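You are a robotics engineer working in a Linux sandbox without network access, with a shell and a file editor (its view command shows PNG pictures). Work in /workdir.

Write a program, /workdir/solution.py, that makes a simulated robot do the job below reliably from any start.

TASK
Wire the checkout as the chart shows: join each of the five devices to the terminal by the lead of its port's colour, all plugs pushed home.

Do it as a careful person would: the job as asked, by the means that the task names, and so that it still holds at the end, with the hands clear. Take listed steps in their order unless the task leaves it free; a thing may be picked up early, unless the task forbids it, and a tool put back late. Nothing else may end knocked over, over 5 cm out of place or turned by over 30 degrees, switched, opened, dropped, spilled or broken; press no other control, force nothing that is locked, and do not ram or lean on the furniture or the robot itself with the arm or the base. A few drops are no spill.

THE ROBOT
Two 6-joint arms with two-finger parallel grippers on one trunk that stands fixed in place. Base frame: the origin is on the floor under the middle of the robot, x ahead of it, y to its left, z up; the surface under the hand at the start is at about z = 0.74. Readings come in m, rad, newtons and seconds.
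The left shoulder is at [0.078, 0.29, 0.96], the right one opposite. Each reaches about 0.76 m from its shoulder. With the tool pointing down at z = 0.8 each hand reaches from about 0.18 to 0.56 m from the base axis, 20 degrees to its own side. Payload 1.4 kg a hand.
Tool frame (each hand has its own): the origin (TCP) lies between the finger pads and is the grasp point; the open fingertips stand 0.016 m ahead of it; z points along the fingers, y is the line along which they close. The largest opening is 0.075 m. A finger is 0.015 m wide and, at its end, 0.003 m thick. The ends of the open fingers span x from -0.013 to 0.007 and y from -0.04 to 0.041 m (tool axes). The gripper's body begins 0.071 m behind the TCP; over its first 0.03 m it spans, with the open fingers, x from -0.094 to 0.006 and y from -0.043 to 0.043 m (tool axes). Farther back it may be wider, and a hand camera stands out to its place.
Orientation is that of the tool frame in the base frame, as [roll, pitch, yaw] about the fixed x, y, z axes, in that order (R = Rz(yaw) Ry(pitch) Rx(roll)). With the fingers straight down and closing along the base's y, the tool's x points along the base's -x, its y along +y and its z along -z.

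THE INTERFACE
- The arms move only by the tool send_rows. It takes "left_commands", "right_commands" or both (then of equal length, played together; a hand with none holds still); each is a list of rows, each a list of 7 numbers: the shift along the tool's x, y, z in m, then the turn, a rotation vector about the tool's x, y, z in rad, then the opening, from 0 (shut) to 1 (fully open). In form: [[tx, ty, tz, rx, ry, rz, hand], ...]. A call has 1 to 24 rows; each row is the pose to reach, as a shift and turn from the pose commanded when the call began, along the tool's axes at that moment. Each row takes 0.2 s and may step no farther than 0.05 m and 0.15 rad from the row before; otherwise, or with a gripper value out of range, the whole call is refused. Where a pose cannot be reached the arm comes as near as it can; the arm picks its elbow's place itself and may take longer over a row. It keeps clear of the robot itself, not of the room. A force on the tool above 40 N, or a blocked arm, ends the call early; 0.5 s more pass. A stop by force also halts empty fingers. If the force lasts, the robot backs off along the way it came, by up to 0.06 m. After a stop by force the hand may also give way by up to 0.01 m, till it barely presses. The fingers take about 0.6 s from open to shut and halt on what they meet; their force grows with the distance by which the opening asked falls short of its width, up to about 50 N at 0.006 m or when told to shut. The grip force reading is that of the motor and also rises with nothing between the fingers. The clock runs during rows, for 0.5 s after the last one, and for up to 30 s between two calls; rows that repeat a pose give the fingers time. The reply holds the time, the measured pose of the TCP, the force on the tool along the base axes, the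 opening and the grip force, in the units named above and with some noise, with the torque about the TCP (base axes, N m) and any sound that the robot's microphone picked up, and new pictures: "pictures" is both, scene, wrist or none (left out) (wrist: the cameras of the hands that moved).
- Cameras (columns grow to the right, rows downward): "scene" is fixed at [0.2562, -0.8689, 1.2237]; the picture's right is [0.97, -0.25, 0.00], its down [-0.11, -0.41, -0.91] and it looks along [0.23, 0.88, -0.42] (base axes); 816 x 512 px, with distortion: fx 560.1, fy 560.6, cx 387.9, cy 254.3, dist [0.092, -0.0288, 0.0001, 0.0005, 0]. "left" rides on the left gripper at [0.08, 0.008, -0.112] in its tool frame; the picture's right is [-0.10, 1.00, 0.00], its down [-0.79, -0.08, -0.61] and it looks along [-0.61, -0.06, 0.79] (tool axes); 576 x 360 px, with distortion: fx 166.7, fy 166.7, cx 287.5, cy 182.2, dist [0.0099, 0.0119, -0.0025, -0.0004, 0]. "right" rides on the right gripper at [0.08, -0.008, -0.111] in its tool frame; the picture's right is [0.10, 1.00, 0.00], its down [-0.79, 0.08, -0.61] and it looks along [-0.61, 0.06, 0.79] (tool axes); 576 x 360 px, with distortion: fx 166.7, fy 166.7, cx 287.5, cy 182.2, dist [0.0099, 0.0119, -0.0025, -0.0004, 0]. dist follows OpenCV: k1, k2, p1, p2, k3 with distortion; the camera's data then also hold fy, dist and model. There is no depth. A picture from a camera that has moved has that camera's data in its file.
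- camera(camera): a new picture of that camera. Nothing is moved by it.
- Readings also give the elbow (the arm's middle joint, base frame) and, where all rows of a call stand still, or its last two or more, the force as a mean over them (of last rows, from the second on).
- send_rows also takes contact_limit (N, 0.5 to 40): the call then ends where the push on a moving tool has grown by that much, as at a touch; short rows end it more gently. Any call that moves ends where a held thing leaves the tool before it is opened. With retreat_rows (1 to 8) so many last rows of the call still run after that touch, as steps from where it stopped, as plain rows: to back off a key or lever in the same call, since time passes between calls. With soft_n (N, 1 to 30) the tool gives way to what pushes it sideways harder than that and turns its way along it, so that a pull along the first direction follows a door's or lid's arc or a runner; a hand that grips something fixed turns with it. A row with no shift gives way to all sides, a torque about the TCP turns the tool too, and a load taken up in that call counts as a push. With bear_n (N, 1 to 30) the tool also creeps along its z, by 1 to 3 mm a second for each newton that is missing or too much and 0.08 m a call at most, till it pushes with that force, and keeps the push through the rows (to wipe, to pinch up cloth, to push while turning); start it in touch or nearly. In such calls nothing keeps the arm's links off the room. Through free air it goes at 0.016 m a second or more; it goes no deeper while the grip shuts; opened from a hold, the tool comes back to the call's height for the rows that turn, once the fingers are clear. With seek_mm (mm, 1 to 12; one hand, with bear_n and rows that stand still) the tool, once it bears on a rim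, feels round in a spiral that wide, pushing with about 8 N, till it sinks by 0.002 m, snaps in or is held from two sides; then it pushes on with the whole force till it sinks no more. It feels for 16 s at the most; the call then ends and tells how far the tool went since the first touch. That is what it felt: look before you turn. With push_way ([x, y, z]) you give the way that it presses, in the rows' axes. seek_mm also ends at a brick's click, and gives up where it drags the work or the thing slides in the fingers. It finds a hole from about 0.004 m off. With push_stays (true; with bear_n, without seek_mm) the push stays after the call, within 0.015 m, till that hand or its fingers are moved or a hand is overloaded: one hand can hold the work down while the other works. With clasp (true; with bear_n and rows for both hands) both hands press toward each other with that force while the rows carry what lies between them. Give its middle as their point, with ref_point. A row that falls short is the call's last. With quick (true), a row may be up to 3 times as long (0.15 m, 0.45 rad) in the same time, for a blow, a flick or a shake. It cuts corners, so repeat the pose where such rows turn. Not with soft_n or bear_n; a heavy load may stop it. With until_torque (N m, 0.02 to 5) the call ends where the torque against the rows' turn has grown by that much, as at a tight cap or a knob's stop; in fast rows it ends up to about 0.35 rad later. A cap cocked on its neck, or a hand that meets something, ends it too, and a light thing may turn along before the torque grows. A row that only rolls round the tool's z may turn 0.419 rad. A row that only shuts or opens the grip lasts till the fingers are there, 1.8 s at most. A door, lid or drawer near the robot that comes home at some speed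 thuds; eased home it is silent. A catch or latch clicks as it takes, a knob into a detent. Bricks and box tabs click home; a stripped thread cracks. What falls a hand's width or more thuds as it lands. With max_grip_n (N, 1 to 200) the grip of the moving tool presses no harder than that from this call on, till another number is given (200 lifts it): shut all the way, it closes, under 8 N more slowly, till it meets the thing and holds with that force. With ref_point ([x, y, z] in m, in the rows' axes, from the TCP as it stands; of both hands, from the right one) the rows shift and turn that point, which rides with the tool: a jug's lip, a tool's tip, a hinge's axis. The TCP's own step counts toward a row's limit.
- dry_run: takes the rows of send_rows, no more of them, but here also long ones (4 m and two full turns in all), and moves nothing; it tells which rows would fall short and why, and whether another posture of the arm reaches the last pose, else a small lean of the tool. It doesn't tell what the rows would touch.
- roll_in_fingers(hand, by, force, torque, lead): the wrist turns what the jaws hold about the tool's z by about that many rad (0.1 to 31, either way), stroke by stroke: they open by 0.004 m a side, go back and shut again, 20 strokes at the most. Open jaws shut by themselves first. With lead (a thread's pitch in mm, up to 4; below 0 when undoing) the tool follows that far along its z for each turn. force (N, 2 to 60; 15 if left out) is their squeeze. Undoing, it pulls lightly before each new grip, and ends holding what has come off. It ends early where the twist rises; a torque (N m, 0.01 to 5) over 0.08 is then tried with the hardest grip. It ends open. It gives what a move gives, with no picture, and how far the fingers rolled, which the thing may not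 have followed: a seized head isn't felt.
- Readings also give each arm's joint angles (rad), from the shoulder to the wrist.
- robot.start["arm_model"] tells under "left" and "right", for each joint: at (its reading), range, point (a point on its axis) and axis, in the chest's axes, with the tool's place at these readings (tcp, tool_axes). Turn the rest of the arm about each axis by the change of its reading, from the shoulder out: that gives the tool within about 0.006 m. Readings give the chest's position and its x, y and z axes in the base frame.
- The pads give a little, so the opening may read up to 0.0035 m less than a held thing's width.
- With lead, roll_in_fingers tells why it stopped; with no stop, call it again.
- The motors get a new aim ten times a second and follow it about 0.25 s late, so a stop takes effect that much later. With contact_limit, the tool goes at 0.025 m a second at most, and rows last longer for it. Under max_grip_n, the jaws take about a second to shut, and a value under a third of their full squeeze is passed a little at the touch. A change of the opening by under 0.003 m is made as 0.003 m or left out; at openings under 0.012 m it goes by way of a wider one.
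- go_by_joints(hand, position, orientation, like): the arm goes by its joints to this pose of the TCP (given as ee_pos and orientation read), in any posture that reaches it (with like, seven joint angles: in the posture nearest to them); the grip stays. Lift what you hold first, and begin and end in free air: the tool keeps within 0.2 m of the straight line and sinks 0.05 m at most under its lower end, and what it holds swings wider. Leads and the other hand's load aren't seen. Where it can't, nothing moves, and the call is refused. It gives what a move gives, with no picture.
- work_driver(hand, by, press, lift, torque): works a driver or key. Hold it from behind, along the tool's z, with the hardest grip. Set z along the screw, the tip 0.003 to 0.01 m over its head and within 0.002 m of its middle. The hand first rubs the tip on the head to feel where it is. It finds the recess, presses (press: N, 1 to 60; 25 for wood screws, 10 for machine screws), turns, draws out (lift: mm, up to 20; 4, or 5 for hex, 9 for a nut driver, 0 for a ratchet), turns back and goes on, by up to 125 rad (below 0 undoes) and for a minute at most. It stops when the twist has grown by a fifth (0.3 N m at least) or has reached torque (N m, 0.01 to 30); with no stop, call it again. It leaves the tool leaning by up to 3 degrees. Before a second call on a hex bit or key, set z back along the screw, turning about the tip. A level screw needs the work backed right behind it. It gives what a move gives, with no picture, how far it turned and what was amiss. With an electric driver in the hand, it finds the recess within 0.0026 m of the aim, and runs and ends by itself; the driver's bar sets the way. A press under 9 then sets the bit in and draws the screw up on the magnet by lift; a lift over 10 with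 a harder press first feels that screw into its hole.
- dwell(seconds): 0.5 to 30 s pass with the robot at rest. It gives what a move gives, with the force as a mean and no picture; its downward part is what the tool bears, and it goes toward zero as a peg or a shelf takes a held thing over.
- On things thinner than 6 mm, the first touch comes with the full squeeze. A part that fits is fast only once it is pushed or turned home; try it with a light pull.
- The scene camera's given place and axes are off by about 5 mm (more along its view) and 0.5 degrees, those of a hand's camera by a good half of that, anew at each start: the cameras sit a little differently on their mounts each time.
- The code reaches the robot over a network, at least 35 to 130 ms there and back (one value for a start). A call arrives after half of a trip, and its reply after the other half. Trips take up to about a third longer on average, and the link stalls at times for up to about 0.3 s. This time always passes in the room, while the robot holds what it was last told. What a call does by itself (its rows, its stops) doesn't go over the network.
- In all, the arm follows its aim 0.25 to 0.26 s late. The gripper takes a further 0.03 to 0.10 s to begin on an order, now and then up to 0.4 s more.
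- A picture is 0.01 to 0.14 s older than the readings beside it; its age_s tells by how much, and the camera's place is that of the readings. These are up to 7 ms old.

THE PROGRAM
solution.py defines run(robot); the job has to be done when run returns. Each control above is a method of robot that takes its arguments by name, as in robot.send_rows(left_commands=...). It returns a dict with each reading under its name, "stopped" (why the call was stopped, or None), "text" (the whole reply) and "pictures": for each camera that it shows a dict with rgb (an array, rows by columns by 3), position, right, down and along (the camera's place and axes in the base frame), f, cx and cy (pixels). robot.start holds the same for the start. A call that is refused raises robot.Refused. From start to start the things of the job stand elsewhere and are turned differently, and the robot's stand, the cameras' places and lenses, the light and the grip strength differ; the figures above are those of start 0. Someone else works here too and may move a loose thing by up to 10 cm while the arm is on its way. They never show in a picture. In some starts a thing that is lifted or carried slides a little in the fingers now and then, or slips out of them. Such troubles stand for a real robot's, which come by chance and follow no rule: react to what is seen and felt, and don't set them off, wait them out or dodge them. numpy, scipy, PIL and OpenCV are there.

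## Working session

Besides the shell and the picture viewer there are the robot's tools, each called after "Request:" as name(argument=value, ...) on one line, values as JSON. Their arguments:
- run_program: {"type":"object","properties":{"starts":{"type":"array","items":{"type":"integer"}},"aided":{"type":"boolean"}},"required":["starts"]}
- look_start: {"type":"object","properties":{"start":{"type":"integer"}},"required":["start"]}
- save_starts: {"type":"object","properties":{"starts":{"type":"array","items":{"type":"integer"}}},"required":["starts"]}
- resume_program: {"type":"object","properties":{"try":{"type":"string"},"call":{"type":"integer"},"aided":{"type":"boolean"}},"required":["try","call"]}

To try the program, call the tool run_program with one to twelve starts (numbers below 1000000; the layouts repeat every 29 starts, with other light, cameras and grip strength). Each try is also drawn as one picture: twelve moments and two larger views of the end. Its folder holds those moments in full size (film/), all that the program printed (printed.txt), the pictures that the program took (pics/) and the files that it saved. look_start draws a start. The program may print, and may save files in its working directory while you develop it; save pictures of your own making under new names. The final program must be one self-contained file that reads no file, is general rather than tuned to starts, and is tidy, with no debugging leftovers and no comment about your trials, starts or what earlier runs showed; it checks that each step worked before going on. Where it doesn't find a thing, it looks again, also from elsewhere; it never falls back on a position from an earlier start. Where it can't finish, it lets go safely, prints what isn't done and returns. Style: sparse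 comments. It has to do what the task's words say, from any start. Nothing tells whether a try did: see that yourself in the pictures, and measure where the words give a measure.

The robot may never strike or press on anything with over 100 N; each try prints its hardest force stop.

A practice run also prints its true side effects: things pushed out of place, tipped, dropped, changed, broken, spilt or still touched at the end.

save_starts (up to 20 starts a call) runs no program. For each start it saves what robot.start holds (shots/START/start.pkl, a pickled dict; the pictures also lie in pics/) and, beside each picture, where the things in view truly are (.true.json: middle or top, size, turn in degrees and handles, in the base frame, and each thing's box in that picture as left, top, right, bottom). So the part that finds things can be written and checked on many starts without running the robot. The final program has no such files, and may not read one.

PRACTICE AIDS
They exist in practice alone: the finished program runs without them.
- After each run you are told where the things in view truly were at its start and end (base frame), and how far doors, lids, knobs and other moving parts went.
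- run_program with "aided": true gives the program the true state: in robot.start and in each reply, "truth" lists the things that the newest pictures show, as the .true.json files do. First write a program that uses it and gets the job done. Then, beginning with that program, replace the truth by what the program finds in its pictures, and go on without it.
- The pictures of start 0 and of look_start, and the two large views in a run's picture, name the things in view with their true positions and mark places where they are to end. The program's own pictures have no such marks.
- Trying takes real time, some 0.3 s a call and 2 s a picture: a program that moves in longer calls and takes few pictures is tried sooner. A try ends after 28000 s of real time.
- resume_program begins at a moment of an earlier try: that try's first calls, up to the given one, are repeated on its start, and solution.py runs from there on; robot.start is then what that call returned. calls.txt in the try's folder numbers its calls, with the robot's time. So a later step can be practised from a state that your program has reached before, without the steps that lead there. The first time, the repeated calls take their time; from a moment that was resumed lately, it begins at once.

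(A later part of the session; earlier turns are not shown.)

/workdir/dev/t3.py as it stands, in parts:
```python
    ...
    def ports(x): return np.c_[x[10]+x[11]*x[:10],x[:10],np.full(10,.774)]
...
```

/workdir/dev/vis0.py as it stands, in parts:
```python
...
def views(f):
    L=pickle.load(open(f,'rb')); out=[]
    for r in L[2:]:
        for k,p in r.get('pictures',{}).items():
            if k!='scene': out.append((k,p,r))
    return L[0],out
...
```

```bash
mkdir -p /workdir/src; cd /workdir; cat > src/a_arm.py <<'E'
"""Wire the checkout: plug each lead into the two ports of its colour.

The port plates serve as landmarks. Every wrist picture refines the place of the
row of ports and the errors of the arms, so that plug and port are measured in one frame.
"""
import cv2
import numpy as np
from scipy import ndimage, special
from scipy.spatial.transform import Rotation

UP = np.array([0.0, 0.0, 1.0])
TABLE = 0.74
PORT_Z = TABLE + 0.034
COLOURS = ("red", "blue", "green", "yellow", "white")
PLATE = (0.014, 0.012)
HOLE = {"red": (0.003, 0.003), "blue": (0.0062, 0.0046), "green": (0.0065, 0.0027),
        "yellow": (0.0065, 0.0027), "white": (0.0021, 0.0021)}
LABEL = 0.018

JOINTS = [0, 1, 3, 4, 5, 6]
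STIFFNESS = np.array([80.0, 80.0, 80.0, 10.0, 10.0, 10.0])
# Expected errors of an arm: joint offsets, sag, play, and the camera's turn and shift on its mount.
ARM_MEAN = np.r_[np.zeros(7), 0.001, np.zeros(16)]
ARM_SPREAD = np.r_[[0.02] * 3, [0.05] * 3, 1e-4, 0.0005, 0.0005, 0.004, 0.01, 0.01,
                   [0.003] * 6, [0.004] * 3, [0.003] * 3]
SLACK = np.array([0.001, 0.001, 0.0015, 0.002, 0.003, 0.003])


class Trouble(Exception):
    """A step did not work."""


def turn(vector):
    return cv2.Rodrigues(np.asarray(vector, float))[0]


def turn_between(start, end):
    return Rotation.from_matrix(end @ start.T).as_rotvec()


def heading(yaw):
    return np.array([np.cos(yaw), np.sin(yaw), 0.0])


def wrap(angle):
    return (angle + np.pi) % (2 * np.pi) - np.pi


def hand_axes(yaw, tilt):
    """Fingers down, leaning forward by tilt, with the camera behind them."""
    return turn(yaw * UP) @ turn([0, -tilt, 0]) @ np.diag([-1.0, 1.0, -1.0])


class Arm:
    def __init__(self, robot, name):
        self.robot, self.name = robot, name
        start = robot.start
        model = start["arm_model"][name]
        self.side = 1 if name == "left" else -1
        self.chest = np.array(start["chest position"])
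        self.rest, self.limits, self.axes, self.pivots = (
            np.array(model[key], float)[JOINTS] for key in ("at", "range", "axis", "point"))
        self.axes /= np.linalg.norm(self.axes, axis=1, keepdims=True)
        self.tcp = np.array(model["tcp"])
        self.tool = Rotation.from_matrix(np.array(model["tool_axes"]).T).as_matrix()
        self.shoulder = self.chest + self.pivots[0]
        self.errors = ARM_MEAN.copy()
        self.slack = np.zeros(6)
        self.q, self.play = self.rest.copy(), np.zeros(6)
        self.read(start)
        self.command = self.q.copy()
        self.grip = min(1.0, self.opening / 0.075)
        p, R = self.chain(self.q)[:2]
        picture = start["pictures"][name]
        axes = np.array([picture[key] for key in ("right", "down", "along")]).T
        self.mount = R.T @ (picture["position"] - p), Rotation.from_matrix(R.T @ axes).as_matrix()

    def chain(self, q):
        """The tool's place and axes, and the joints' axes and pivots."""
        R, t = np.eye(3), self.chest
        axes, pivots = np.empty((6, 3)), np.empty((6, 3))
        for j in range(6):
            axes[j], pivots[j] = R @ self.axes[j], R @ self.pivots[j] + t
            R = R @ turn(self.axes[j] * (q[j] - self.rest[j]))
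            t = pivots[j] - R @ self.pivots[j]
        return R @ self.tcp + t, R @ self.tool, axes, pivots

    def jacobian(self, q, point):
        axes, pivots = self.chain(q)[2:]
        return np.vstack([np.cross(axes, point - pivots).T, axes.T])

    def solve(self, p, R, seed=None):
        """Joint angles for a pose, and by how much they miss it."""
        if seed is None:
            swing = -np.arctan2(*(p - 0.2 * R[:, 2] - self.shoulder)[1::-1])
            seed = [swing, 0.6, 1.8, 0.2, 1.57, wrap(swing + np.arctan2(-R[0, 1], R[1, 1]))]
        q = np.array(seed, float)
        for _ in range(40):
            at, now, axes, pivots = self.chain(q)
            miss = np.r_[p - at, turn_between(now, R)]
            if np.abs(miss).max() < 1e-6:
                break
            J = np.vstack([np.cross(axes, at - pivots).T, axes.T])
            step = np.linalg.solve(J.T @ J + 1e-5 * np.eye(6), J.T @ miss)
            q = np.clip(q + step / max(1.0, np.abs(step).max() / 0.3), *self.limits.T)
        return q, np.linalg.norm(miss)

    def ease(self, p, R):
        """How far from the joints' limits and from full stretch a pose is; below 0 if out of reach."""
        q, miss = self.solve(p, R)
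        room = min((q - self.limits[:, 0]).min(), (self.limits[:, 1] - q).min(), (q[2] - 0.2) / 2)
        return room - 0.06 - 10 * miss

    def read(self, reply):
        name = self.name
        R = Rotation.from_euler("xyz", reply[name + "_orientation"]).as_matrix()
        q = self.solve(np.array(reply[name + "_ee_pos"]), R, np.array(reply[name + "_joint angles"])[JOINTS])[0]
        self.play = np.clip(self.play - (q - self.q) / 0.003, -1, 1)
        self.q = q
        self.opening = reply[name + "_opening"]
        self.force = np.array(reply[name + "_force"])
        p, R, axes, pivots = self.chain(q)
        links = [(pivots[1] + pivots[2]) / 2, (pivots[2] + pivots[3]) / 2, pivots[4], p - 0.11 * R[:, 2]]
        weight = sum(np.sum(np.cross(centre - pivots, -load * UP) * axes, 1) * (np.arange(6) <= last)
                     for centre, load, last in zip(links, (14, 10, 8, 9), (1, 2, 3, 5)))
        self.terms = np.hstack([np.eye(6), np.diag(weight), np.diag(self.play)])

    def angles(self):
        return self.q + self.terms @ self.errors[:18] + self.slack

    def pose(self):
        return self.chain(self.angles())[:2]

    def send(self, commands, **options):
        """Play joint commands as rows."""
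        p, R = self.chain(self.command)[:2]
        rows = []
        for q in commands:
            to, axes = self.chain(q)[:2]
            rows.append([float(x) for x in (*R.T @ (to - p), *R.T @ turn_between(R, axes), self.grip)])
        reply = self.robot.send_rows(**{self.name + "_commands": rows}, **options)
        self.read(reply)
        self.command = self.q.copy() if reply["stopped"] else np.array(commands[-1])
        return reply

    def move(self, p, R, step=0.035):
        """Go along a straight line."""
        q = self.angles()
        lag = np.clip(self.command - self.q, -0.03, 0.03) + self.q - q
        start, axes = self.pose()
        swing = turn_between(axes, R)
        count = int(max(np.linalg.norm(p - start) / step, np.linalg.norm(swing) / (3 * step))) + 1
        commands = []
        for share in np.arange(1, count + 1) / count:
            q = self.solve(start + share * (p - start), turn(share * swing) @ axes, q)[0]
            commands.append(q + lag)
        self.play_out(commands)

    def play_out(self, commands):
        rows, last = [], self.command
        for q in commands:
            (a, A), (b, B) = self.chain(last)[:2], self.chain(q)[:2]
            parts = int(max(np.linalg.norm(b - a) / 0.042, np.linalg.norm(turn_between(A, B)) / 0.125)) + 1
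            rows += [last + (q - last) * (i + 1) / parts for i in range(parts)]
            last = q
        for i in range(0, len(rows), 24):
            reply = self.send(rows[i:i + 24])
            if reply["stopped"]:
                raise Trouble(f"the {self.name} arm was stopped: {reply['stopped']}")
        return reply

    def set_grip(self, width):
        self.grip = width / 0.075
        self.send([self.command] * 3)

    def picture(self):
        return View(self, self.send([self.command], pictures="wrist")["pictures"][self.name])


E
cat > src/b_view.py <<'E'
def tint(rgb, colour):
    """How strongly white-balanced pixels show a colour; about 0 on the table and on dark things."""
    r, g, b = rgb[..., 0], rgb[..., 1], rgb[..., 2]
    if colour == "red":
        return r - 1.7 * np.maximum(g, b)
    if colour == "green":
        return g - 1.12 * np.maximum(1.1 * r, b)
    if colour == "blue":
        return b - 1.1 * np.maximum(r, g)
    if colour == "yellow":
        return np.minimum(np.minimum(r, g) - 1.3 * b, 4 * (g - 0.63 * r))
    return np.minimum(3 * (r - 0.8 * g), 3 * np.minimum(g, b) - 2 * r)


def colour_of(rgb):
    strength = [tint(rgb, colour) / (rgb.max() + 10) for colour in COLOURS[:4]]
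    if max(strength) > 0.16:
        return COLOURS[int(np.argmax(strength))]
    return "white" if rgb.min() > 0.68 * rgb.max() else None


def peak(score):
    """Row, column and value of a map's inner maximum, to a fraction of a cell."""
    i, j = np.unravel_index(score.argmax(), score.shape)
    if not (0 < i < score.shape[0] - 1 and 0 < j < score.shape[1] - 1):
        return 0, 0, 0
    di, dj = (0.5 * (a - c) / (a - 2 * b + c - 1e-12) for a, b, c in (score[i - 1:i + 2, j], score[i, j - 1:j + 2]))
    return i + di, j + dj, score[i, j]


class View:
    """A wrist picture, with the arm's state at that time and the landmarks measured in it."""

    def __init__(self, arm, picture):
        self.arm, self.q, self.terms, self.opening = arm, arm.q, arm.terms, arm.opening
        self.focal = np.array([picture["f"], picture.get("fy", picture["f"])])
        self.centre = np.array([picture["cx"], picture["cy"]])
        self.dist = np.array(picture.get("dist", np.zeros(5)), float)
        self.rgb = np.asarray(picture["rgb"], np.float32)
        self.slack = np.zeros(6)
        self.loose = 1.0
        self.marks = []
        self.place()

    def place(self):
        errors = self.arm.errors
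        self.tcp, self.tool, self.axes, self.pivots = self.arm.chain(self.q + self.terms @ errors[:18] + self.slack)
        self.R = self.tool @ self.arm.mount[1] @ turn(errors[18:21])
        self.eye = self.tcp + self.tool @ self.arm.mount[0] + self.R @ errors[21:]

    def project(self, points):
        x = (points - self.eye) @ self.R
        a, b = (np.clip(x[..., i] / np.maximum(x[..., 2], 1e-3), -4, 4) for i in (0, 1))
        k1, k2, p1, p2, k3 = self.dist
        r2 = a * a + b * b
        near = np.minimum(r2, 4.5)
        gain = 1 + near * (k1 + near * (k2 + near * k3))
        return self.centre + self.focal * np.stack([a * gain + 2 * p1 * a * b + p2 * (r2 + 2 * a * a),
                                                    b * gain + p1 * (r2 + 2 * b * b) + 2 * p2 * a * b], -1)

    def rays(self, pixels):
        flat = ((np.reshape(pixels, (-1, 1, 2)) - self.centre) / self.focal).astype(float)
        flat = cv2.undistortPoints(flat, np.eye(3), self.dist)[:, 0]
        return np.c_[flat, np.ones(len(flat))] @ self.R.T

    def on_level(self, pixels, z):
        rays = self.rays(pixels)
        return self.eye + rays * ((z - self.eye[2]) / np.minimum(rays[:, 2:], -1e-3))

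    def sees(self, points):
        """Whether points are in the picture and clear of the gripper."""
        pixels = self.project(points)
        inside = np.all((pixels > 2) & (pixels < np.array(self.rgb.shape[1::-1]) - 3), -1)
        across, below = np.moveaxis(pixels - self.project(self.tcp + 0.016 * self.tool[:, 2]), -1, 0)
        across = across + 0.1 * self.arm.side * below
        hidden = (below > -8) & (np.abs(across) < 8 + 600 * self.opening + np.minimum(0.75 * below, 75))
        return inside & ~hidden

    def sample(self, points, image=None):
        pixels = self.project(points).astype(np.float32)
        return cv2.remap(self.rgb if image is None else image, pixels[..., 0], pixels[..., 1],
                         cv2.INTER_LINEAR, borderMode=cv2.BORDER_REPLICATE)

    def upright(self, middle, along, width, height, cell=0.0005):
        """Points of an upright patch, given its half sizes."""
        y, z = (np.arange(-round(half / cell), round(half / cell) + 1) * cell for half in (width, height))
        return middle + y[None, :, None] * along + z[:, None, None] * UP

    def grain(self, point, along):
        """The size of a pixel on an upright face at a point, sideways and upward."""
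        here, *others = self.project(point + 0.001 * np.array([0 * UP, along, UP]))
        return 0.001 * np.linalg.norm(np.linalg.pinv((others - here).T), axis=1)

    def holes(self, along):
        """Dark spots in a patch of one colour, as (colour, pixel, point at the ports' height)."""
        light = np.log(self.rgb.max(2) + 15)
        spot = ndimage.gaussian_filter(light, 3.0) - ndimage.gaussian_filter(light, 1.2)
        pixels = np.argwhere((spot == ndimage.maximum_filter(spot, 7)) & (spot > 0.035))[:, ::-1]
        ring = np.array([y * along + z * UP for y in (-0.007, 0, 0.007) for z in (-0.008, 0.008)])
        found = []
        for pixel, point in zip(pixels, self.on_level(pixels, PORT_Z) if len(pixels) else []):
            if np.linalg.norm(point - self.eye) > 0.7 or not self.sees(point):
                continue
            around = self.sample((point + ring)[None])[0]
            colours = {colour_of(rgb) for rgb in around}
            if len(colours) == 1 and None not in colours and self.rgb[pixel[1], pixel[0]].max() < around.max(1).min():
                found.append((colours.pop(), pixel.astype(float), point))
        return found

    def plate(self, middle, along, colour, reach):
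        """Fit a blurred plate with its hole near a point. Gives its middle and the share of the patch explained."""
        points = self.upright(middle, along, 0.017 + reach, 0.014 + reach)
        patch = self.sample(points)
        if colour != "white":
            patch = patch - 0.8 * patch.mean(2, keepdims=True)
        y, z = np.meshgrid(np.arange(-34, 35) * 0.0005, np.arange(-28, 29) * 0.0005)
        blur = 1.27 * self.grain(middle, along)

        def box(half):
            return np.prod([special.erf((x + h) / s) - special.erf((x - h) / s)
                            for x, h, s in zip((y, z), half, blur)], 0) / 4

        basis, mix = np.linalg.qr(np.stack([np.ones_like(y), box(PLATE), box(HOLE[colour])], -1).reshape(-1, 3))
        basis = basis.T.reshape(3, *y.shape).astype(np.float32)
        parts = np.array([[cv2.matchTemplate(channel, shape, cv2.TM_CCORR) for channel in cv2.split(patch)]
                          for shape in basis])
        total = cv2.matchTemplate((patch ** 2).sum(2), np.ones(y.shape, np.float32), cv2.TM_CCORR)
        i, j, score = peak((parts[1:] ** 2).sum((0, 1)) / (total - (parts[0] ** 2).sum(0) + 1e4))
        _, plate, hole = np.linalg.solve(mix, parts[:, :, int(i + 0.5), int(j + 0.5)])
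        if plate @ hole > 0 or (plate.sum() < 0 if colour == "white" else tint(plate, colour) < 0):
            score = 0
        return middle + (j * 0.0005 - reach) * along + (i * 0.0005 - reach) * UP, score

    def label(self, middle, along, reach=0.0):
        return self.sample(self.upright(middle, along, 0.016 + reach, 0.008 + reach)).mean(2)


class Port:
    def __init__(self, colour):
        self.colour = colour
        self.label, self.label_grain = None, np.inf
        self.filled = False


class Row:
    """The ports. Their line and places are fitted together with the errors of both arms."""

    def __init__(self, arms):
        self.arms, self.ports, self.views = arms, [], []
        self.yaw, self.distance, self.places = 0.0, 0.5, np.zeros(0)

    @property
    def inward(self):
        return heading(self.yaw)

    @property
    def along(self):
        return heading(self.yaw + np.pi / 2)

    def point(self, place, depth, z):
        return place * self.along + (self.distance - depth) * self.inward + z * UP

    def spot(self, point):
        """A point's place along the row and its depth in front of the ports."""
        return np.stack([point @ self.along, self.distance - point @ self.inward], -1)

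    def place(self, port):
        return self.places[self.ports.index(port)]

    def middle(self, port):
        return self.point(self.place(port), 0, PORT_Z)

    def of_colour(self, colour):
        return sorted((port for port in self.ports if port.colour == colour), key=self.place)

    def add(self, colour, point):
        self.ports.append(Port(colour))
        self.places = np.r_[self.places, point @ self.along]

    def find_line(self, view):
        """Start the row from the longest line of coloured plates in a view."""
        holes = [hole for hole in view.holes(view.tool[:, 1]) if hole[0] != "white"]
        points = np.array([hole[2] for hole in holes])
        best = np.zeros(0, bool)
        for a in points:
            for b in points:
                if np.linalg.norm(b - a) > 0.06:
                    near = np.abs((points - a) @ np.cross(b - a, UP)) < 0.006 * np.linalg.norm(b - a)
                    best = near if near.sum() > best.sum() else best
        if best.sum() < 4:
            return False
        normal = np.linalg.svd(points[best, :2] - points[best, :2].mean(0))[2][1]
        normal = normal * np.sign(normal @ (points[best][0] - view.eye)[:2])
        self.yaw = np.arctan2(normal[1], normal[0])
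        self.distance = np.mean(points[best] @ self.inward)
        self.views = [view]
        self.discover(view)
        if len(self.ports) < 3:
            self.ports, self.places, self.views = [], np.zeros(0), []
        return bool(self.ports)

    def discover(self, view):
        """Add the plates on the row's line that are not known yet."""
        for colour, pixel, _ in view.holes(self.along):
            ray = view.rays(pixel)[0]
            point = view.eye + ray * (self.distance - view.eye @ self.inward) / max(ray @ self.inward, 1e-3)
            if abs(point[2] - PORT_Z) > 0.005 or np.any(np.abs(self.places - point @ self.along) < 0.025):
                continue
            if view.grain(point, self.along).max() < 0.0036 and len(self.of_colour(colour)) < 2:
                middle, score = view.plate(point, self.along, colour, 0.004)
                if score > (0.65 if colour == "white" else 0.8):
                    self.add(colour, middle)
                    view.marks.append((len(self.ports) - 1, 0.0, view.project(middle), 0.5))
        self.adjust()

    def match_roughly(self, view):
        """Pair plates with ports by the shift in the picture on which most of them agree."""
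        holes = view.holes(self.along)
        pairs = [(i, pixel, pixel - view.project(self.middle(port))) for i, port in enumerate(self.ports)
                 for colour, pixel, _ in holes if colour == port.colour != "white"]
        pairs = [pair for pair in pairs if np.linalg.norm(pair[2]) < 60]
        groups = [[other for other in pairs if np.linalg.norm(other[2] - pair[2])
                   < 3 + 0.15 * np.linalg.norm(other[1] - pair[1])] for pair in pairs]
        best = max(groups, key=lambda g: len({p[0] for p in g}) - 0.02 * np.linalg.norm(g[0][2]), default=[])
        view.marks = [(i, 0.0, pixel, 1.0) for i, pixel, _ in best] if len(best) >= 3 else []

    def measure(self, view, reach):
        """Measure the free plates and the labels above all plates."""
        view.marks = []
        corners = np.array([y * self.along + z * UP for y in (-0.016, 0.016) for z in (-0.009, 0.009)])
        for i, port in enumerate(self.ports):
            middle = self.middle(port)
            grain = view.grain(middle, self.along).max()
            if grain > 0.0036:
                continue
            above, clear = middle + LABEL * UP, view.sees(middle + LABEL * UP + corners).all()
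            if port.label is not None and clear and grain < 0.0028:
                z, y, score = peak(cv2.matchTemplate(view.label(above, self.along, reach), port.label,
                                                     cv2.TM_CCOEFF_NORMED))
                if score > 0.8:
                    found = above + (y * 0.0005 - reach) * self.along + (z * 0.0005 - reach) * UP
                    view.marks.append((i, LABEL, view.project(found), 0.3))
            if not port.filled and view.sees(middle + corners).all():
                found, score = view.plate(middle, self.along, port.colour, reach)
                if score > (0.7 if port.colour == "white" else 0.85):
                    view.marks.append((i, 0.0, view.project(found), 0.25 if score > 0.9 else 0.4))
                    if clear and grain < 0.9 * port.label_grain and np.linalg.norm(found - middle) < 0.001:
                        port.label, port.label_grain = view.label(found + LABEL * UP, self.along), grain

    def register(self, view, rough=False):
        """Take a view into the fit. Tells whether it showed enough landmarks."""
        self.views.append(view)
        if rough:
            self.match_roughly(view)
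            self.adjust(8)
        for reach in (0.007, 0.003):
            self.measure(view, reach)
            self.adjust(3 if rough else 1)
        view.arm.slack = view.slack
        return len({mark[0] for mark in view.marks}) >= 3

    def adjust(self, rounds=2):
        """Robust Gauss-Newton steps; each view has some slack of its own in the joints."""
        for _ in range(rounds):
            values = np.r_[self.arms[0].errors, self.arms[1].errors, self.yaw, self.distance, self.places]
            prior = np.r_[ARM_SPREAD, ARM_SPREAD, np.ones(len(values) - 48)] ** -2
            H = np.diag(prior)
            g = prior * np.r_[np.tile(ARM_MEAN, 2) - values[:48], np.zeros(len(values) - 48)]
            slacks = []
            for view in self.views:
                if not view.marks:
                    continue
                J, S, miss = self.linearise(view, len(values))
                own = (SLACK * view.loose) ** -2
                inverse = np.linalg.inv(S.T @ S + np.diag(own))
                free, coupled = inverse @ (S.T @ miss - own * view.slack), inverse @ S.T @ J
                H += J.T @ (J - S @ coupled)
                g += J.T @ (miss - S @ free)
                slacks.append((view, free, coupled))
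            step = np.linalg.solve(H, g)
            values += step
            self.arms[0].errors, self.arms[1].errors = values[:24], values[24:48]
            self.yaw, self.distance, self.places = values[48], values[49], values[50:]
            for view, free, coupled in slacks:
                view.slack = view.slack + free - coupled @ step
            for view in self.views:
                view.place()

    def linearise(self, view, size):
        """A view's weighted misses and their slopes by the shared values and by its slack."""
        index, height, pixels, spread = map(np.array, zip(*view.marks))
        points = self.point(self.places[index, None], 0, PORT_Z + height[:, None])
        at = view.project(points)
        slope = (view.project(points[:, None] + 1e-5 * np.eye(3)) - at[:, None]).transpose(0, 2, 1) / 1e-5
        weight = 1 / np.hypot(spread, 0.4 * np.linalg.norm(pixels - at, axis=1))
        moves = np.zeros((len(index), size, 3))
        joints = -np.cross(view.axes, points[:, None] - view.pivots)
        first = 24 * self.arms.index(view.arm)
        moves[:, first:first + 18] = view.terms.T @ joints
        moves[:, first + 18:first + 21] = -np.cross(view.R.T, (points - view.eye)[:, None])
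        moves[:, first + 21:first + 24] = -view.R.T
        moves[:, 48], moves[:, 49] = np.cross(UP, points), self.inward
        moves[np.arange(len(index)), 50 + index] = self.along
        slope = slope * weight[:, None, None]
        return ((slope @ moves.transpose(0, 2, 1)).reshape(-1, size),
                (slope @ joints.transpose(0, 2, 1)).reshape(-1, 6), ((pixels - at) * weight[:, None]).ravel())


E
cat > dev/off.py <<'E'
import sys,pickle,time,glob
for f in ('a_arm','b_view'): exec(open(f'src/{f}.py').read())
np.set_printoptions(precision=4,suppress=True,linewidth=170)
class Rb:
    def __init__(s,st): s.start=st
def resid(row):
    o={0.0:[],LABEL:[]}
    for v in row.views:
        for i,h,px,sp in v.marks: o[h].append(px-v.project(row.middle(row.ports[i])+h*UP))
    return {k:(len(x),np.median(np.abs(x),0)*1.48,np.std(x,0)) for k,x in o.items() if x}
E
cat > dev/u1.py <<'E'
exec(open('dev/off.py').read())
L=pickle.load(open(sys.argv[1]+'/log.pkl','rb')); rb=Rb(L[0])
A=[Arm(rb,'left'),Arm(rb,'right')]; row=Row(A); n={'left':0,'right':0}
for r in L[2:]:
    for a in A: a.read(r)
    for a in A:
        if a.name in r.get('pictures',{}):
            t=time.time(); v=View(a,r['pictures'][a.name])
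            if not row.ports: print('line',row.find_line(v),row.yaw,row.distance); continue
            n[a.name]+=1
            ok=row.register(v,n[a.name]<5)
            if len(row.ports)<10 and ok: row.discover(v)
            print(a.name,ok,len(row.ports),len(v.marks),np.round(v.slack*1000,1),'%.2fs'%(time.time()-t))
o=np.argsort(row.places); print([row.ports[i].colour for i in o],np.diff(row.places[o]),row.yaw,row.distance)
for a in A: print(a.errors.reshape(4,6))
print(resid(row)); print('slack',np.std([v.slack for v in row.views],0))
cv2.imwrite('tmp/a.png',cv2.resize(np.hstack([row.ports[i].label[::-1,::-1] for i in o]),None,fx=2.5,fy=2.5))
E
python3 dev/u1.py runs/005_start0
```

```text
line False -0.37435487575590043 0.5308965547602258
line False -0.17416670337057355 0.5392470257422296
line False -0.23834798787043532 0.5790228977813613
line False -0.305589193109915 0.4826951862835814
line False -0.16440984730014258 0.5386271035227022
line False -0.22924944805534783 0.5484389214448455
line True -0.15991355918550154 0.5231459721974476
right False 3 0 [0. 0. 0. 0. 0. 0.] 0.10s
right False 3 0 [0. 0. 0. 0. 0. 0.] 0.16s
right False 3 0 [0. 0. 0. 0. 0. 0.] 0.11s
right False 3 0 [0. 0. 0. 0. 0. 0.] 0.12s
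right False 3 0 [0. 0. 0. 0. 0. 0.] 0.04s
right False 3 0 [0. 0. 0. 0. 0. 0.] 0.02s
right False 3 0 [0. 0. 0. 0. 0. 0.] 0.03s
right False 3 0 [0. 0. 0. 0. 0. 0.] 0.02s
right False 3 0 [0. 0. 0. 0. 0. 0.] 0.00s
right False 3 0 [0. 0. 0. 0. 0. 0.] 0.04s
right False 3 0 [0. 0. 0. 0. 0. 0.] 0.04s
right False 3 0 [0. 0. 0. 0. 0. 0.] 0.03s
right False 3 0 [0. 0. 0. 0. 0. 0.] 0.04s
right False 3 1 [-0.1 -0.1 -0.2 -0.2  0.7 -0. ] 0.03s
right False 3 0 [0. 0. 0. 0. 0. 0.] 0.03s
right False 3 0 [0. 0. 0. 0. 0. 0.] 0.04s
right False 3 0 [0. 0. 0. 0. 0. 0.] 0.03s
right False 3 0 [ 0.1  0.  -0.  -0.  -0.3  0. ] 0.02s
right False 3 0 [0. 0. 0. 0. 0. 0.] 0.04s
right False 3 0 [0. 0. 0. 0. 0. 0.] 0.03s
left False 3 0 [0. 0. 0. 0. 0. 0.] 0.10s
left False 3 0 [0. 0. 0. 0. 0. 0.] 0.19s
left False 3 0 [0. 0. 0. 0. 0. 0.] 0.15s
left False 3 0 [0. 0. 0. 0. 0. 0.] 0.12s
left False 3 0 [0. 0. 0. 0. 0. 0.] 0.04s
left False 3 0 [0. 0. 0. 0. 0. 0.] 0.05s
left False 3 0 [0. 0. 0. 0. 0. 0.] 0.03s
left False 3 0 [0. 0. 0. 0. 0. 0.] 0.01s
left False 3 0 [0. 0. 0. 0. 0. 0.] 0.02s
left False 3 0 [0. 0. 0. 0. 0. 0.] 0.02s
left False 3 0 [0. 0. 0. 0. 0. 0.] 0.05s
left False 3 0 [0. 0. 0. 0. 0. 0.] 0.02s
left False 3 0 [0. 0. 0. 0. 0. 0.] 0.05s
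left False 3 0 [0. 0. 0. 0. 0. 0.] 0.04s
left False 3 1 [-0.  0.  0.  0.  0. -0.] 0.05s
left False 3 0 [0. 0. 0. 0. 0. 0.] 0.04s
left False 3 0 [0. 0. 0. 0. 0. 0.] 0.02s
left False 3 0 [0. 0. 0. 0. 0. 0.] 0.05s
left False 3 0 [0. 0. 0. 0. 0. 0.] 0.01s
left False 3 0 [0. 0. 0. 0. 0. 0.] 0.05s
left False 3 0 [0. 0. 0. 0. 0. 0.] 0.04s
left False 3 0 [0. 0. 0. 0. 0. 0.] 0.05s
left False 3 0 [0. 0. 0. 0. 0. 0.] 0.03s
left False 3 1 [ 0.   0.   0.   0.  -0.1 -0.1] 0.04s
left False 3 0 [0. 0. 0. 0. 0. 0.] 0.05s
left False 3 0 [0. 0. 0. 0. 0. 0.] 0.05s
left False 3 1 [ 0.1  0.1  0.2  0.2 -0.3 -0.3] 0.05s
['green', 'white', 'green'] [0.0741 0.0382] -0.11884397253780905 0.5379089362933582
[[-0.0012 -0.0072  0.0017  0.0185  0.017  -0.0268]
 [ 0.      0.0009 -0.      0.      0.0001  0.    ]
 [-0.     -0.0003  0.0003 -0.0002  0.0001  0.0002]
 [-0.0001 -0.0001  0.0002 -0.0001  0.0004  0.0003]]
[[-0.0019 -0.0028 -0.0033 -0.014   0.0275 -0.0286]
 [ 0.      0.001  -0.     -0.0001  0.0009 -0.    ]
 [ 0.      0.0001 -0.0001  0.0001  0.0013  0.    ]
 [-0.0003 -0.0001 -0.0003  0.      0.0003 -0.0007]]
{0.0: (6, array([0.0201, 0.0375]), array([0.034 , 0.0348])), 0.018: (1, array([0.0267, 0.0285]), array([0., 0.]))}
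slack [0.     0.     0.0001 0.0001 0.0002 0.    ]Traceback (most recent call last):
  File "/workdir/dev/u1.py", line 17, in <module>
    cv2.imwrite('tmp/a.png',cv2.resize(np.hstack([row.ports[i].label[::-1,::-1] for i in o]),None,fx=2.5,fy=2.5))
                                                  ~~~~~~~~~~~~~~~~~~^^^^^^^^^^^
TypeError: 'NoneType' object is not subscriptable
```

```bash
cd /workdir; cat > dev/u2.py <<'E'
exec(open('dev/off.py').read())
BGR=dict(red=(0,0,255),blue=(255,128,0),green=(0,255,0),yellow=(0,255,255),white=(255,255,255))
ims=[]
def show(v):
    im=v.rgb[...,::-1].astype(np.uint8).copy()
    for c,px,P in v.holes(v.tool[:,1]): cv2.circle(im,tuple(px.astype(int)),7,BGR[c],1)
    ims.append(im[:260])
for d in ('runs/005_start0','runs/005_start4'):
  L=pickle.load(open(d+'/log.pkl','rb')); rb=Rb(L[0])
  A=[Arm(rb,'left'),Arm(rb,'right')]; k=0
  for r in L[2:]:
    for a in A: a.read(r)
    for a in A:
        if a.name in r.get('pictures',{}):
            k+=1
            if k%9==1: show(View(a,r['pictures'][a.name]))
for i in (1,2,3,6,9,12):
    s=pickle.load(open(f'shots/{i}/start.pkl','rb')); a=Arm(Rb(s),'left'); show(View(a,s['pictures']['left']))
cv2.imwrite('tmp/a.png',np.vstack([np.hstack(ims[i:i+3]) for i in range(0,18,3)]))
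E
python3 dev/u2.py
```

```text
(no output)
```

View /workdir/tmp/a.png

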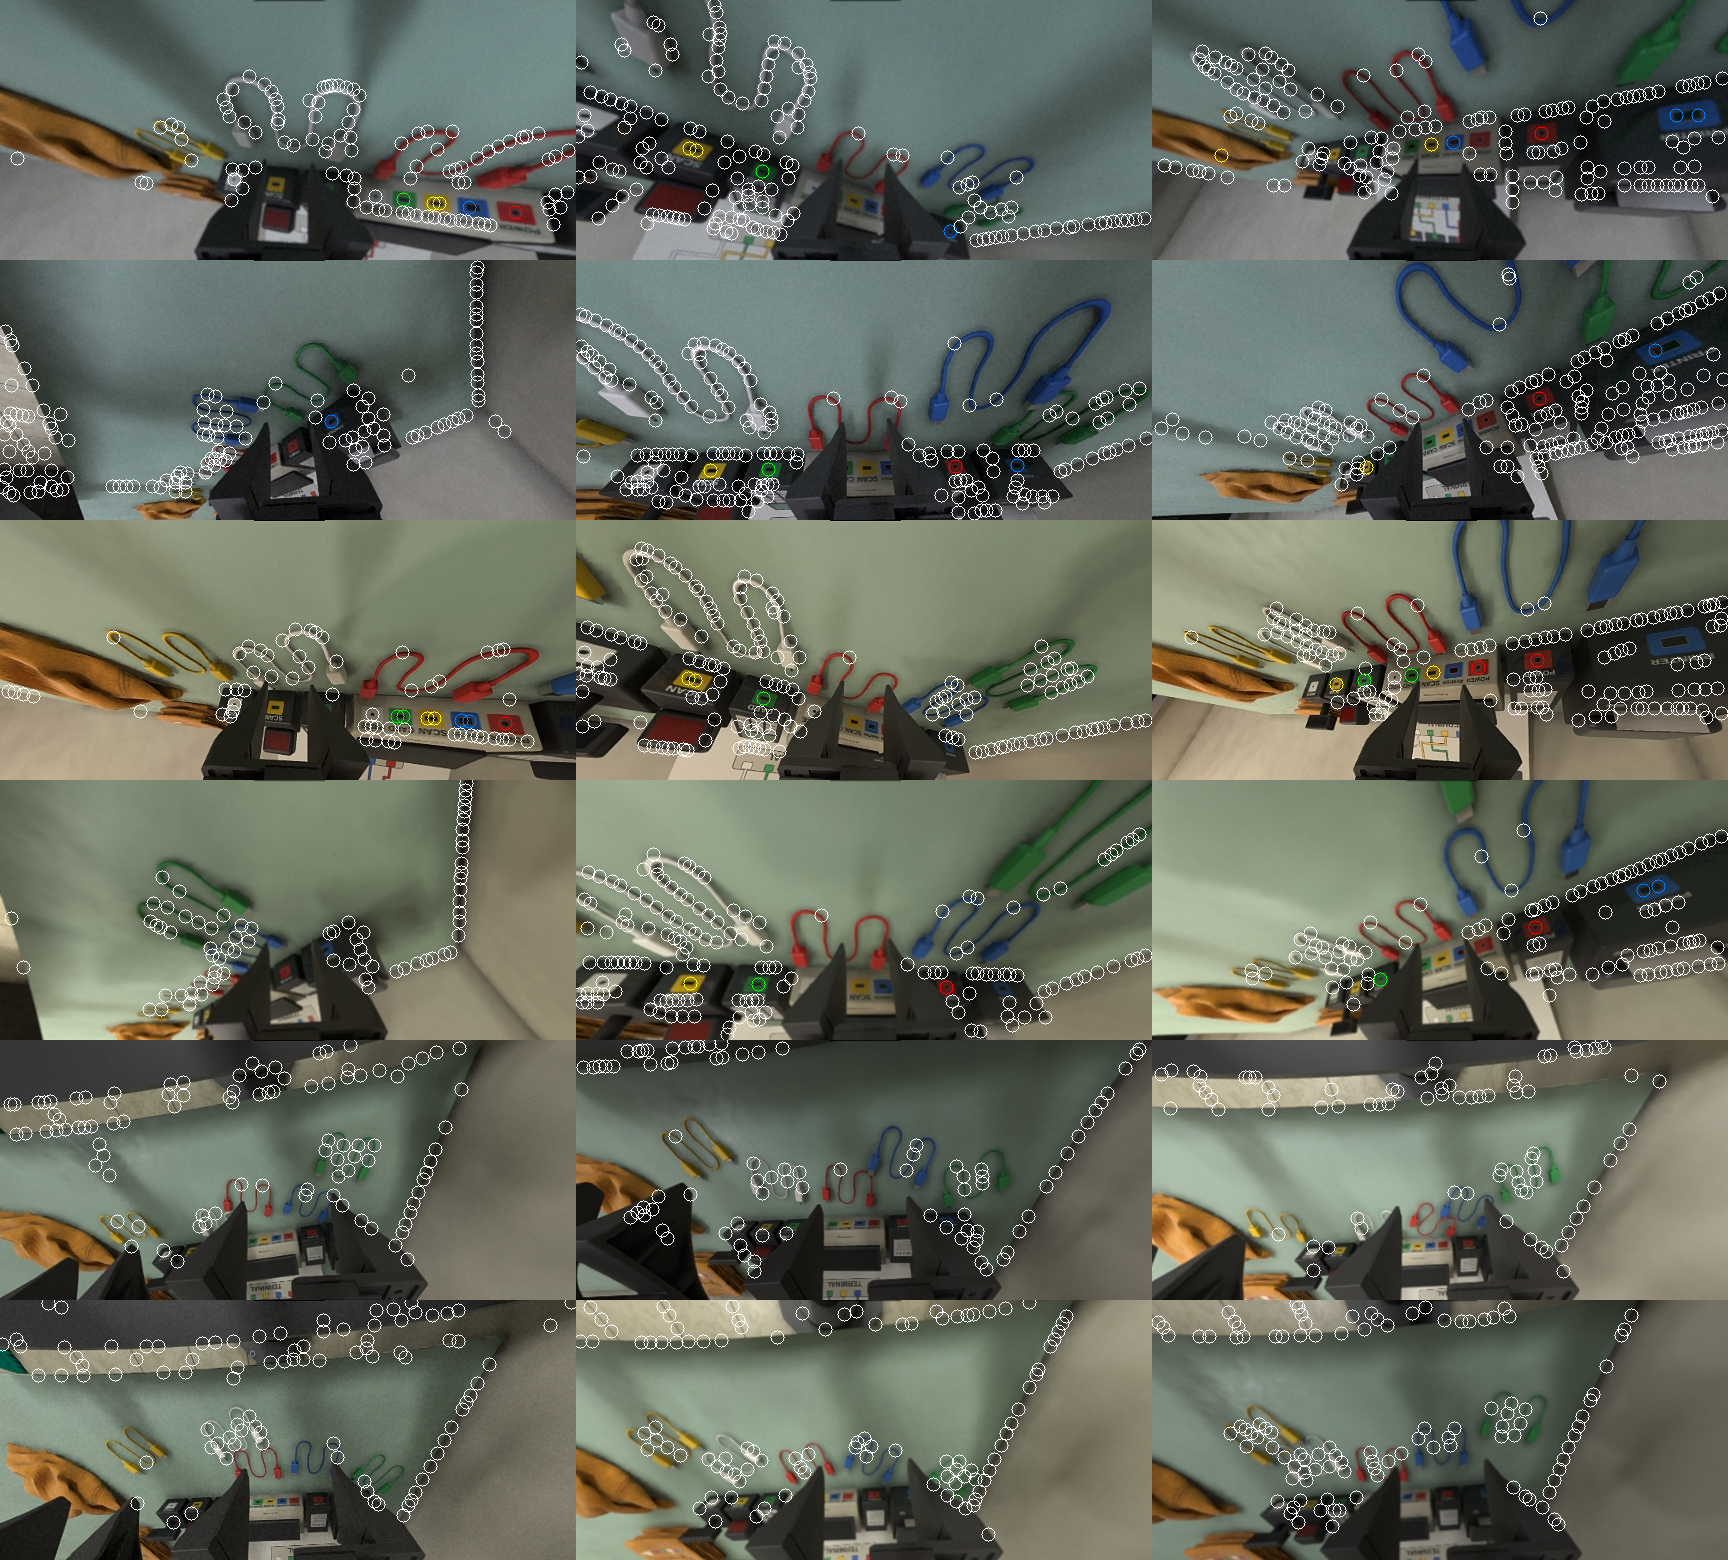

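```bash
cd /workdir; python3 - <<'E'
import re
s=open('src/b_view.py').read()
a=s.index('    def holes(self'); b=s.index('    def plate(self')
s=s[:a]+'''    def patches(self):
        """Coloured patches of a plate's size with a dull middle, as (colour, pixel, point at the ports' height)."""
        found = []
        for colour in COLOURS[:4]:
            strength = tint(self.rgb, colour)
            mask = ndimage.gaussian_filter(strength / (self.rgb.max(2) + 15), 0.7) > 0.11
            for outline in cv2.findContours(mask.astype(np.uint8), cv2.RETR_EXTERNAL, cv2.CHAIN_APPROX_NONE)[0]:
                m = cv2.moments(outline)
                if m["m00"] < 20 or m["m00"] < 0.82 * cv2.contourArea(cv2.convexHull(outline)):
                    continue
                pixel = np.array([m["m10"], m["m01"]]) / m["m00"]
                point = self.on_level(pixel, PORT_Z)[0]
                area = 4 * np.prod(PLATE / self.grain(point, self.tool[:, 1]))
                x, y, w, h = cv2.boundingRect(outline)
                middle = cv2.getRectSubPix(strength, (1, 1), tuple(pixel))[0, 0]
                dull = middle < 0.8 * np.percentile(strength[y:y + h, x:x + w], 90)
                if dull and 0.25 < m["m00"] / area < 1.8 and np.linalg.norm(point - self.eye) < 0.7:
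                    found.append((colour, pixel, point))
        return found

'''+s[b:]
a=s.index('    def find_line(self'); b=s.index('    def measure(self')
s=s[:a]+'''    def begin(self, view):
        """Start the row from the longest line of coloured patches in a view."""
        patches = view.patches()
        points = np.array([patch[2] for patch in patches])
        lines = [np.abs((points - a) @ np.cross(b - a, UP)) < 0.005 * np.linalg.norm(b - a)
                 for a in points for b in points if np.linalg.norm(b - a) > 0.06]
        best = np.flatnonzero(max(lines, key=np.sum, default=[]))
        if len(best) < 4:
            return False
        normal = np.linalg.svd(points[best, :2] - points[best, :2].mean(0))[2][1]
        self.yaw = np.arctan2(*(normal * np.sign(normal @ (points[best[0]] - view.eye)[:2]))[::-1])
        self.distance = np.mean(points[best] @ self.inward)
        self.ports, self.places = [Port(patches[i][0]) for i in best], points[best] @ self.along
        self.views, view.marks = [view], [(port, 0.0, patches[i][1], 1.0) for port, i in zip(self.ports, best)]
        return True

    def discover(self, view):
        """Add the plates on the row's line that are not known yet."""
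        for place in view.eye @ self.along + np.arange(-0.3, 0.3, 0.01):
            point = self.point(place, 0, PORT_Z)
            patch = view.upright(point, self.along, 0.016, 0.012, 0.004)
            if (np.any(np.abs(self.places - place) < 0.026) or not view.sees(patch).all()
                    or view.grain(point, self.along).max() > 0.0028):
                continue
            colour = colour_of(view.sample(patch[1:-1, 2:-2]).mean((0, 1)))
            middle, score = view.plate(point, self.along, colour, 0.007)
            if score > GOOD_PLATE[colour == "white"] and abs(middle[2] - PORT_Z) < 0.004:
                self.ports.append(Port(colour))
                self.places = np.r_[self.places, middle @ self.along]
                view.marks.append((self.ports[-1], 0.0, view.project(middle), 0.5))

    def prune(self):
        """Keep the two best attested ports of each colour. Tells whether all ten are there."""
        keep = [port for colour in COLOURS for port in sorted(self.of_colour(colour), key=lambda p: -p.seen)[:2]
                if port.seen > 1]
        self.places, self.ports = np.array([self.place(port) for port in keep]), keep
        for view in self.views:
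            view.marks = [mark for mark in view.marks if mark[0] in keep]
        return len(keep) == 2 * len(COLOURS)

    def match_roughly(self, view):
        """Pair patches with ports by the shift in the picture on which most of them agree."""
        pairs = [(port, pixel, pixel - view.project(self.middle(port)))
                 for colour, pixel, _ in view.patches() for port in self.of_colour(colour)]
        pairs = [pair for pair in pairs if np.linalg.norm(pair[2]) < 50]
        groups = [[other for other in pairs if np.linalg.norm(other[2] - pair[2])
                   < 3 + 0.2 * np.linalg.norm(other[1] - pair[1])] for pair in pairs]
        best = max(groups, key=lambda g: len({p[0] for p in g}) - 0.02 * np.linalg.norm(g[0][2]), default=[])
        view.marks = [(port, 0.0, pixel, 1.0) for port, pixel, _ in best] if len(best) >= 3 else []

'''+s[b:]
a=s.index('    def add(self'); b=s.index('    def begin(self'); s=s[:a]+s[b:]
s=s.replace('''        view.marks = []
        corners''','''        marks = []
        corners''').replace('for i, port in enumerate(self.ports):\n            middle','for port in self.ports:\n            middle')
s=s.replace('view.marks.append((i, LABEL,','marks.append((port, LABEL,').replace('''                    view.marks.append((i, 0.0, view.project(found)''','''                    port.seen += 1
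                    marks.append((port, 0.0, view.project(found)''')
s=s.replace('''self.along), grain

''','''self.along), grain
        view.marks = marks + [old for old in view.marks if old[3] >= 1 and all(old[0] is not new[0] for new in marks)]

''')
s=s.replace('score > (0.7 if port.colour == "white" else 0.85)','score > GOOD_PLATE[port.colour == "white"]')
s=s.replace("self.filled = False","self.seen, self.filled = 0, False")
s=s.replace('''        index, height, pixels, spread = map(np.array, zip(*view.marks))
''','''        ports, height, pixels, spread = map(np.array, zip(*view.marks))
        index = np.array([self.ports.index(port) for port in ports])
''')
s=s.replace('''    if max(strength) > 0.16:
        return COLOURS[int(np.argmax(strength))]
    return "white" if rgb.min() > 0.68 * rgb.max() else None
''','''    return COLOURS[int(np.argmax(strength))] if max(strength) > 0.12 else "white"
''')
open('src/b_view.py','w').write(s)
s=open('src/a_arm.py').read()
s=s.replace('LABEL = 0.018\n','LABEL = 0.018\nGOOD_PLATE = (0.84, 0.68)\n'); open('src/a_arm.py','w').write(s)
E
sed -i 's/v.holes(v.tool\[:,1\])/v.patches()/' dev/u2.py; sed -i 's/row.find_line/row.begin/; s/^o=np.argsort/print(row.prune()); o=np.argsort/' dev/u1.py; sed -i 's/row.middle(row.ports\[i\])/row.middle(i)/' dev/off.py; python3 dev/u2.py; cp tmp/a.png tmp/b.png; python3 dev/u1.py runs/005_start0
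```

```text
line False 0.0 0.5
line True -0.17798797855412232 0.5396050780646124
right True 7 10 [-0.   0.1  0.2  0.2  0.5 -0.2] 0.36s
right True 8 5 [-0.1 -0.1 -0.   0.1  0.5  0.2] 0.25s
right True 8 7 [-0.1  0.1  0.2  0.3  1.  -0.1] 0.16s
right True 8 6 [ 0.2 -0.1  0.1  0.2 -0.4 -0.7] 0.20s
right True 9 12 [-0.2  0.2  0.3  0.1  0.4  1.6] 0.25s
right False 9 2 [-0.  -0.   0.  -0.  -0.2  0.2] 0.06s
right True 10 16 [ 0.1 -0.3 -0.3  0.2  0.4  0.5] 0.27s
right False 10 3 [ 0.1 -0.2 -0.5 -0.6 -0.5  0. ] 0.05s
right True 10 6 [ 0.2 -0.1 -0.1  0.  -0.1  0.2] 0.09s
right True 10 11 [-0.1  0.5  0.1 -0.9 -0.3 -1.2] 0.15s
right True 10 11 [-0.2  0.4  0.5  0.4  0.8  0.9] 0.13s
right True 10 5 [-0.2  0.1  0.3  0.3 -0.2  1.8] 0.09s
right True 10 5 [ 0.2 -0.1 -0.3 -0.2 -0.  -0.8] 0.07s
right False 10 2 [-0.1 -0.  -0.1 -0.1  0.3 -0. ] 0.03s
right True 10 9 [ 0.3 -0.2 -0.4  0.1  1.  -2.1] 0.13s
right True 10 8 [-0.3  0.2  0.5  0.4  0.2  1.8] 0.10s
right True 10 6 [ 0.4  0.1  0.1  0.2 -0.2 -0.8] 0.12s
right True 10 10 [-0.   0.2  0.5  0.4 -1.5  1.3] 0.11s
right True 10 12 [ 0.  -0.1 -0.1  0.1  1.1 -0.8] 0.13s
right True 10 9 [ 0.1  0.3  0.5  0.6 -0.2  0.4] 0.11s
right True 10 13 [-0.2 -0.   0.9  0.9 -0.8  0.8] 0.14s
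right True 10 7 [-0.3  0.   0.1  0.1  0.5  1.5] 0.10s
right False 10 3 [-0.2 -0.2 -0.2  0.1  1.  -0.6] 0.06s
right True 10 6 [ 0.7 -0.3 -0.4  0.3  0.6 -2.5] 0.09s
right True 10 10 [ 0.1 -0.4  0.4  0.7 -0.8 -0.8] 0.13s
left False 10 0 [0. 0. 0. 0. 0. 0.] 0.17s
left True 10 11 [ 0.1 -0.  -0.   0.  -0.  -0.3] 0.26s
left True 10 12 [ 0.2 -0.1  0.1  0.1 -3.1  0.2] 0.26s
left True 10 8 [ 0.1  0.2  0.6  0.5 -0.1 -0.4] 0.26s
left True 10 11 [0.1 0.2 0.3 0.4 0.4 0.3] 0.13s
left True 10 14 [ 0.   0.3  0.1 -0.   2.8 -1.3] 0.15s
left True 10 7 [-0.1  0.5  0.1 -0.3  1.4  0.3] 0.09s
left False 10 0 [0. 0. 0. 0. 0. 0.] 0.03s
left False 10 4 [-0.1 -0.1 -0.1 -0.1  0.6 -0. ] 0.06s
left True 10 8 [-0.2  0.6  0.1 -0.3  1.3 -0.4] 0.10s
left True 10 14 [ 0.3  0.2  0.5  0.4 -1.3 -0. ] 0.15s
left True 10 12 [-0.3  0.9  0.8  0.1  1.  -1.4] 0.13s
left True 10 8 [-0.1  0.2  0.1 -0.1  1.   0.3] 0.10s
left True 10 8 [ 0.1 -0.4 -0.7 -0.4  1.   0.2] 0.11s
left True 10 14 [ 0.1  0.5 -0.5 -0.9  2.1 -2.4] 0.15s
left True 10 8 [ 0.  -0.9 -0.9 -0.7 -1.9 -0.9] 0.10s
left True 10 4 [-0.  -0.3 -0.6 -0.5 -1.3  1.4] 0.07s
left True 10 9 [ 0.1  0.3  0.  -0.2  0.7  0.4] 0.12s
left False 10 3 [-0.3  0.1  0.5  0.6  1.6 -0.2] 0.07s
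left True 10 14 [ 0.  -0.1 -0.4 -0.3  1.2  0.1] 0.15s
left True 10 10 [ 0.4  0.1  0.3  0.3 -2.3  0.9] 0.12s
left True 10 12 [ 0.1 -0.1 -0.2 -0.1 -1.6  1.3] 0.15s
left False 10 4 [-0.5  0.2  0.3  0.3  2.   0.5] 0.06s
left True 10 9 [-0.5 -0.2  0.5  0.7  0.5  0.8] 0.11s
left True 10 10 [ 0.1 -0.2 -0.3 -0.3  0.4  1.3] 0.14s
left True 10 10 [-0.1 -0.3 -0.2  0.2  1.1 -0.3] 0.12s
left True 10 12 [-0.5  0.1  0.1 -0.2  0.1 -0.8] 0.14s
False
['white', 'yellow', 'green', 'white', 'green', 'blue', 'red', 'red', 'blue'] [0.0797 0.0807 0.0732 0.036  0.0723 0.0361 0.0711 0.1023] -0.016348783685497338 0.5178815560787782
[[ 0.0139 -0.0089  0.0075  0.0039 -0.014  -0.0901]
 [ 0.      0.0012  0.      0.0004  0.0032  0.0005]
 [ 0.003   0.0007 -0.0005 -0.0011  0.0012  0.0009]
 [-0.0015  0.0005  0.0019 -0.0028  0.004  -0.0032]]
[[ 0.0115 -0.0009 -0.      0.0416  0.068  -0.0392]
 [ 0.      0.0008 -0.0002  0.0026  0.0022  0.0028]
 [ 0.003   0.0007 -0.0008 -0.0003  0.0009  0.0017]
 [ 0.0013  0.0001 -0.0006  0.0013  0.0037 -0.0006]]
{0.0: (241, array([0.1209, 0.0961]), array([0.2244, 0.1472])), 0.018: (186, array([0.1618, 0.1503]), array([0.2032, 0.1504]))}
slack [0.0002 0.0003 0.0005 0.0005 0.0012 0.0011][ WARN:0@7.464] global loadsave.cpp:1063 imwrite_ Unsupported depth image for selected encoder is fallbacked to CV_8U.
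```

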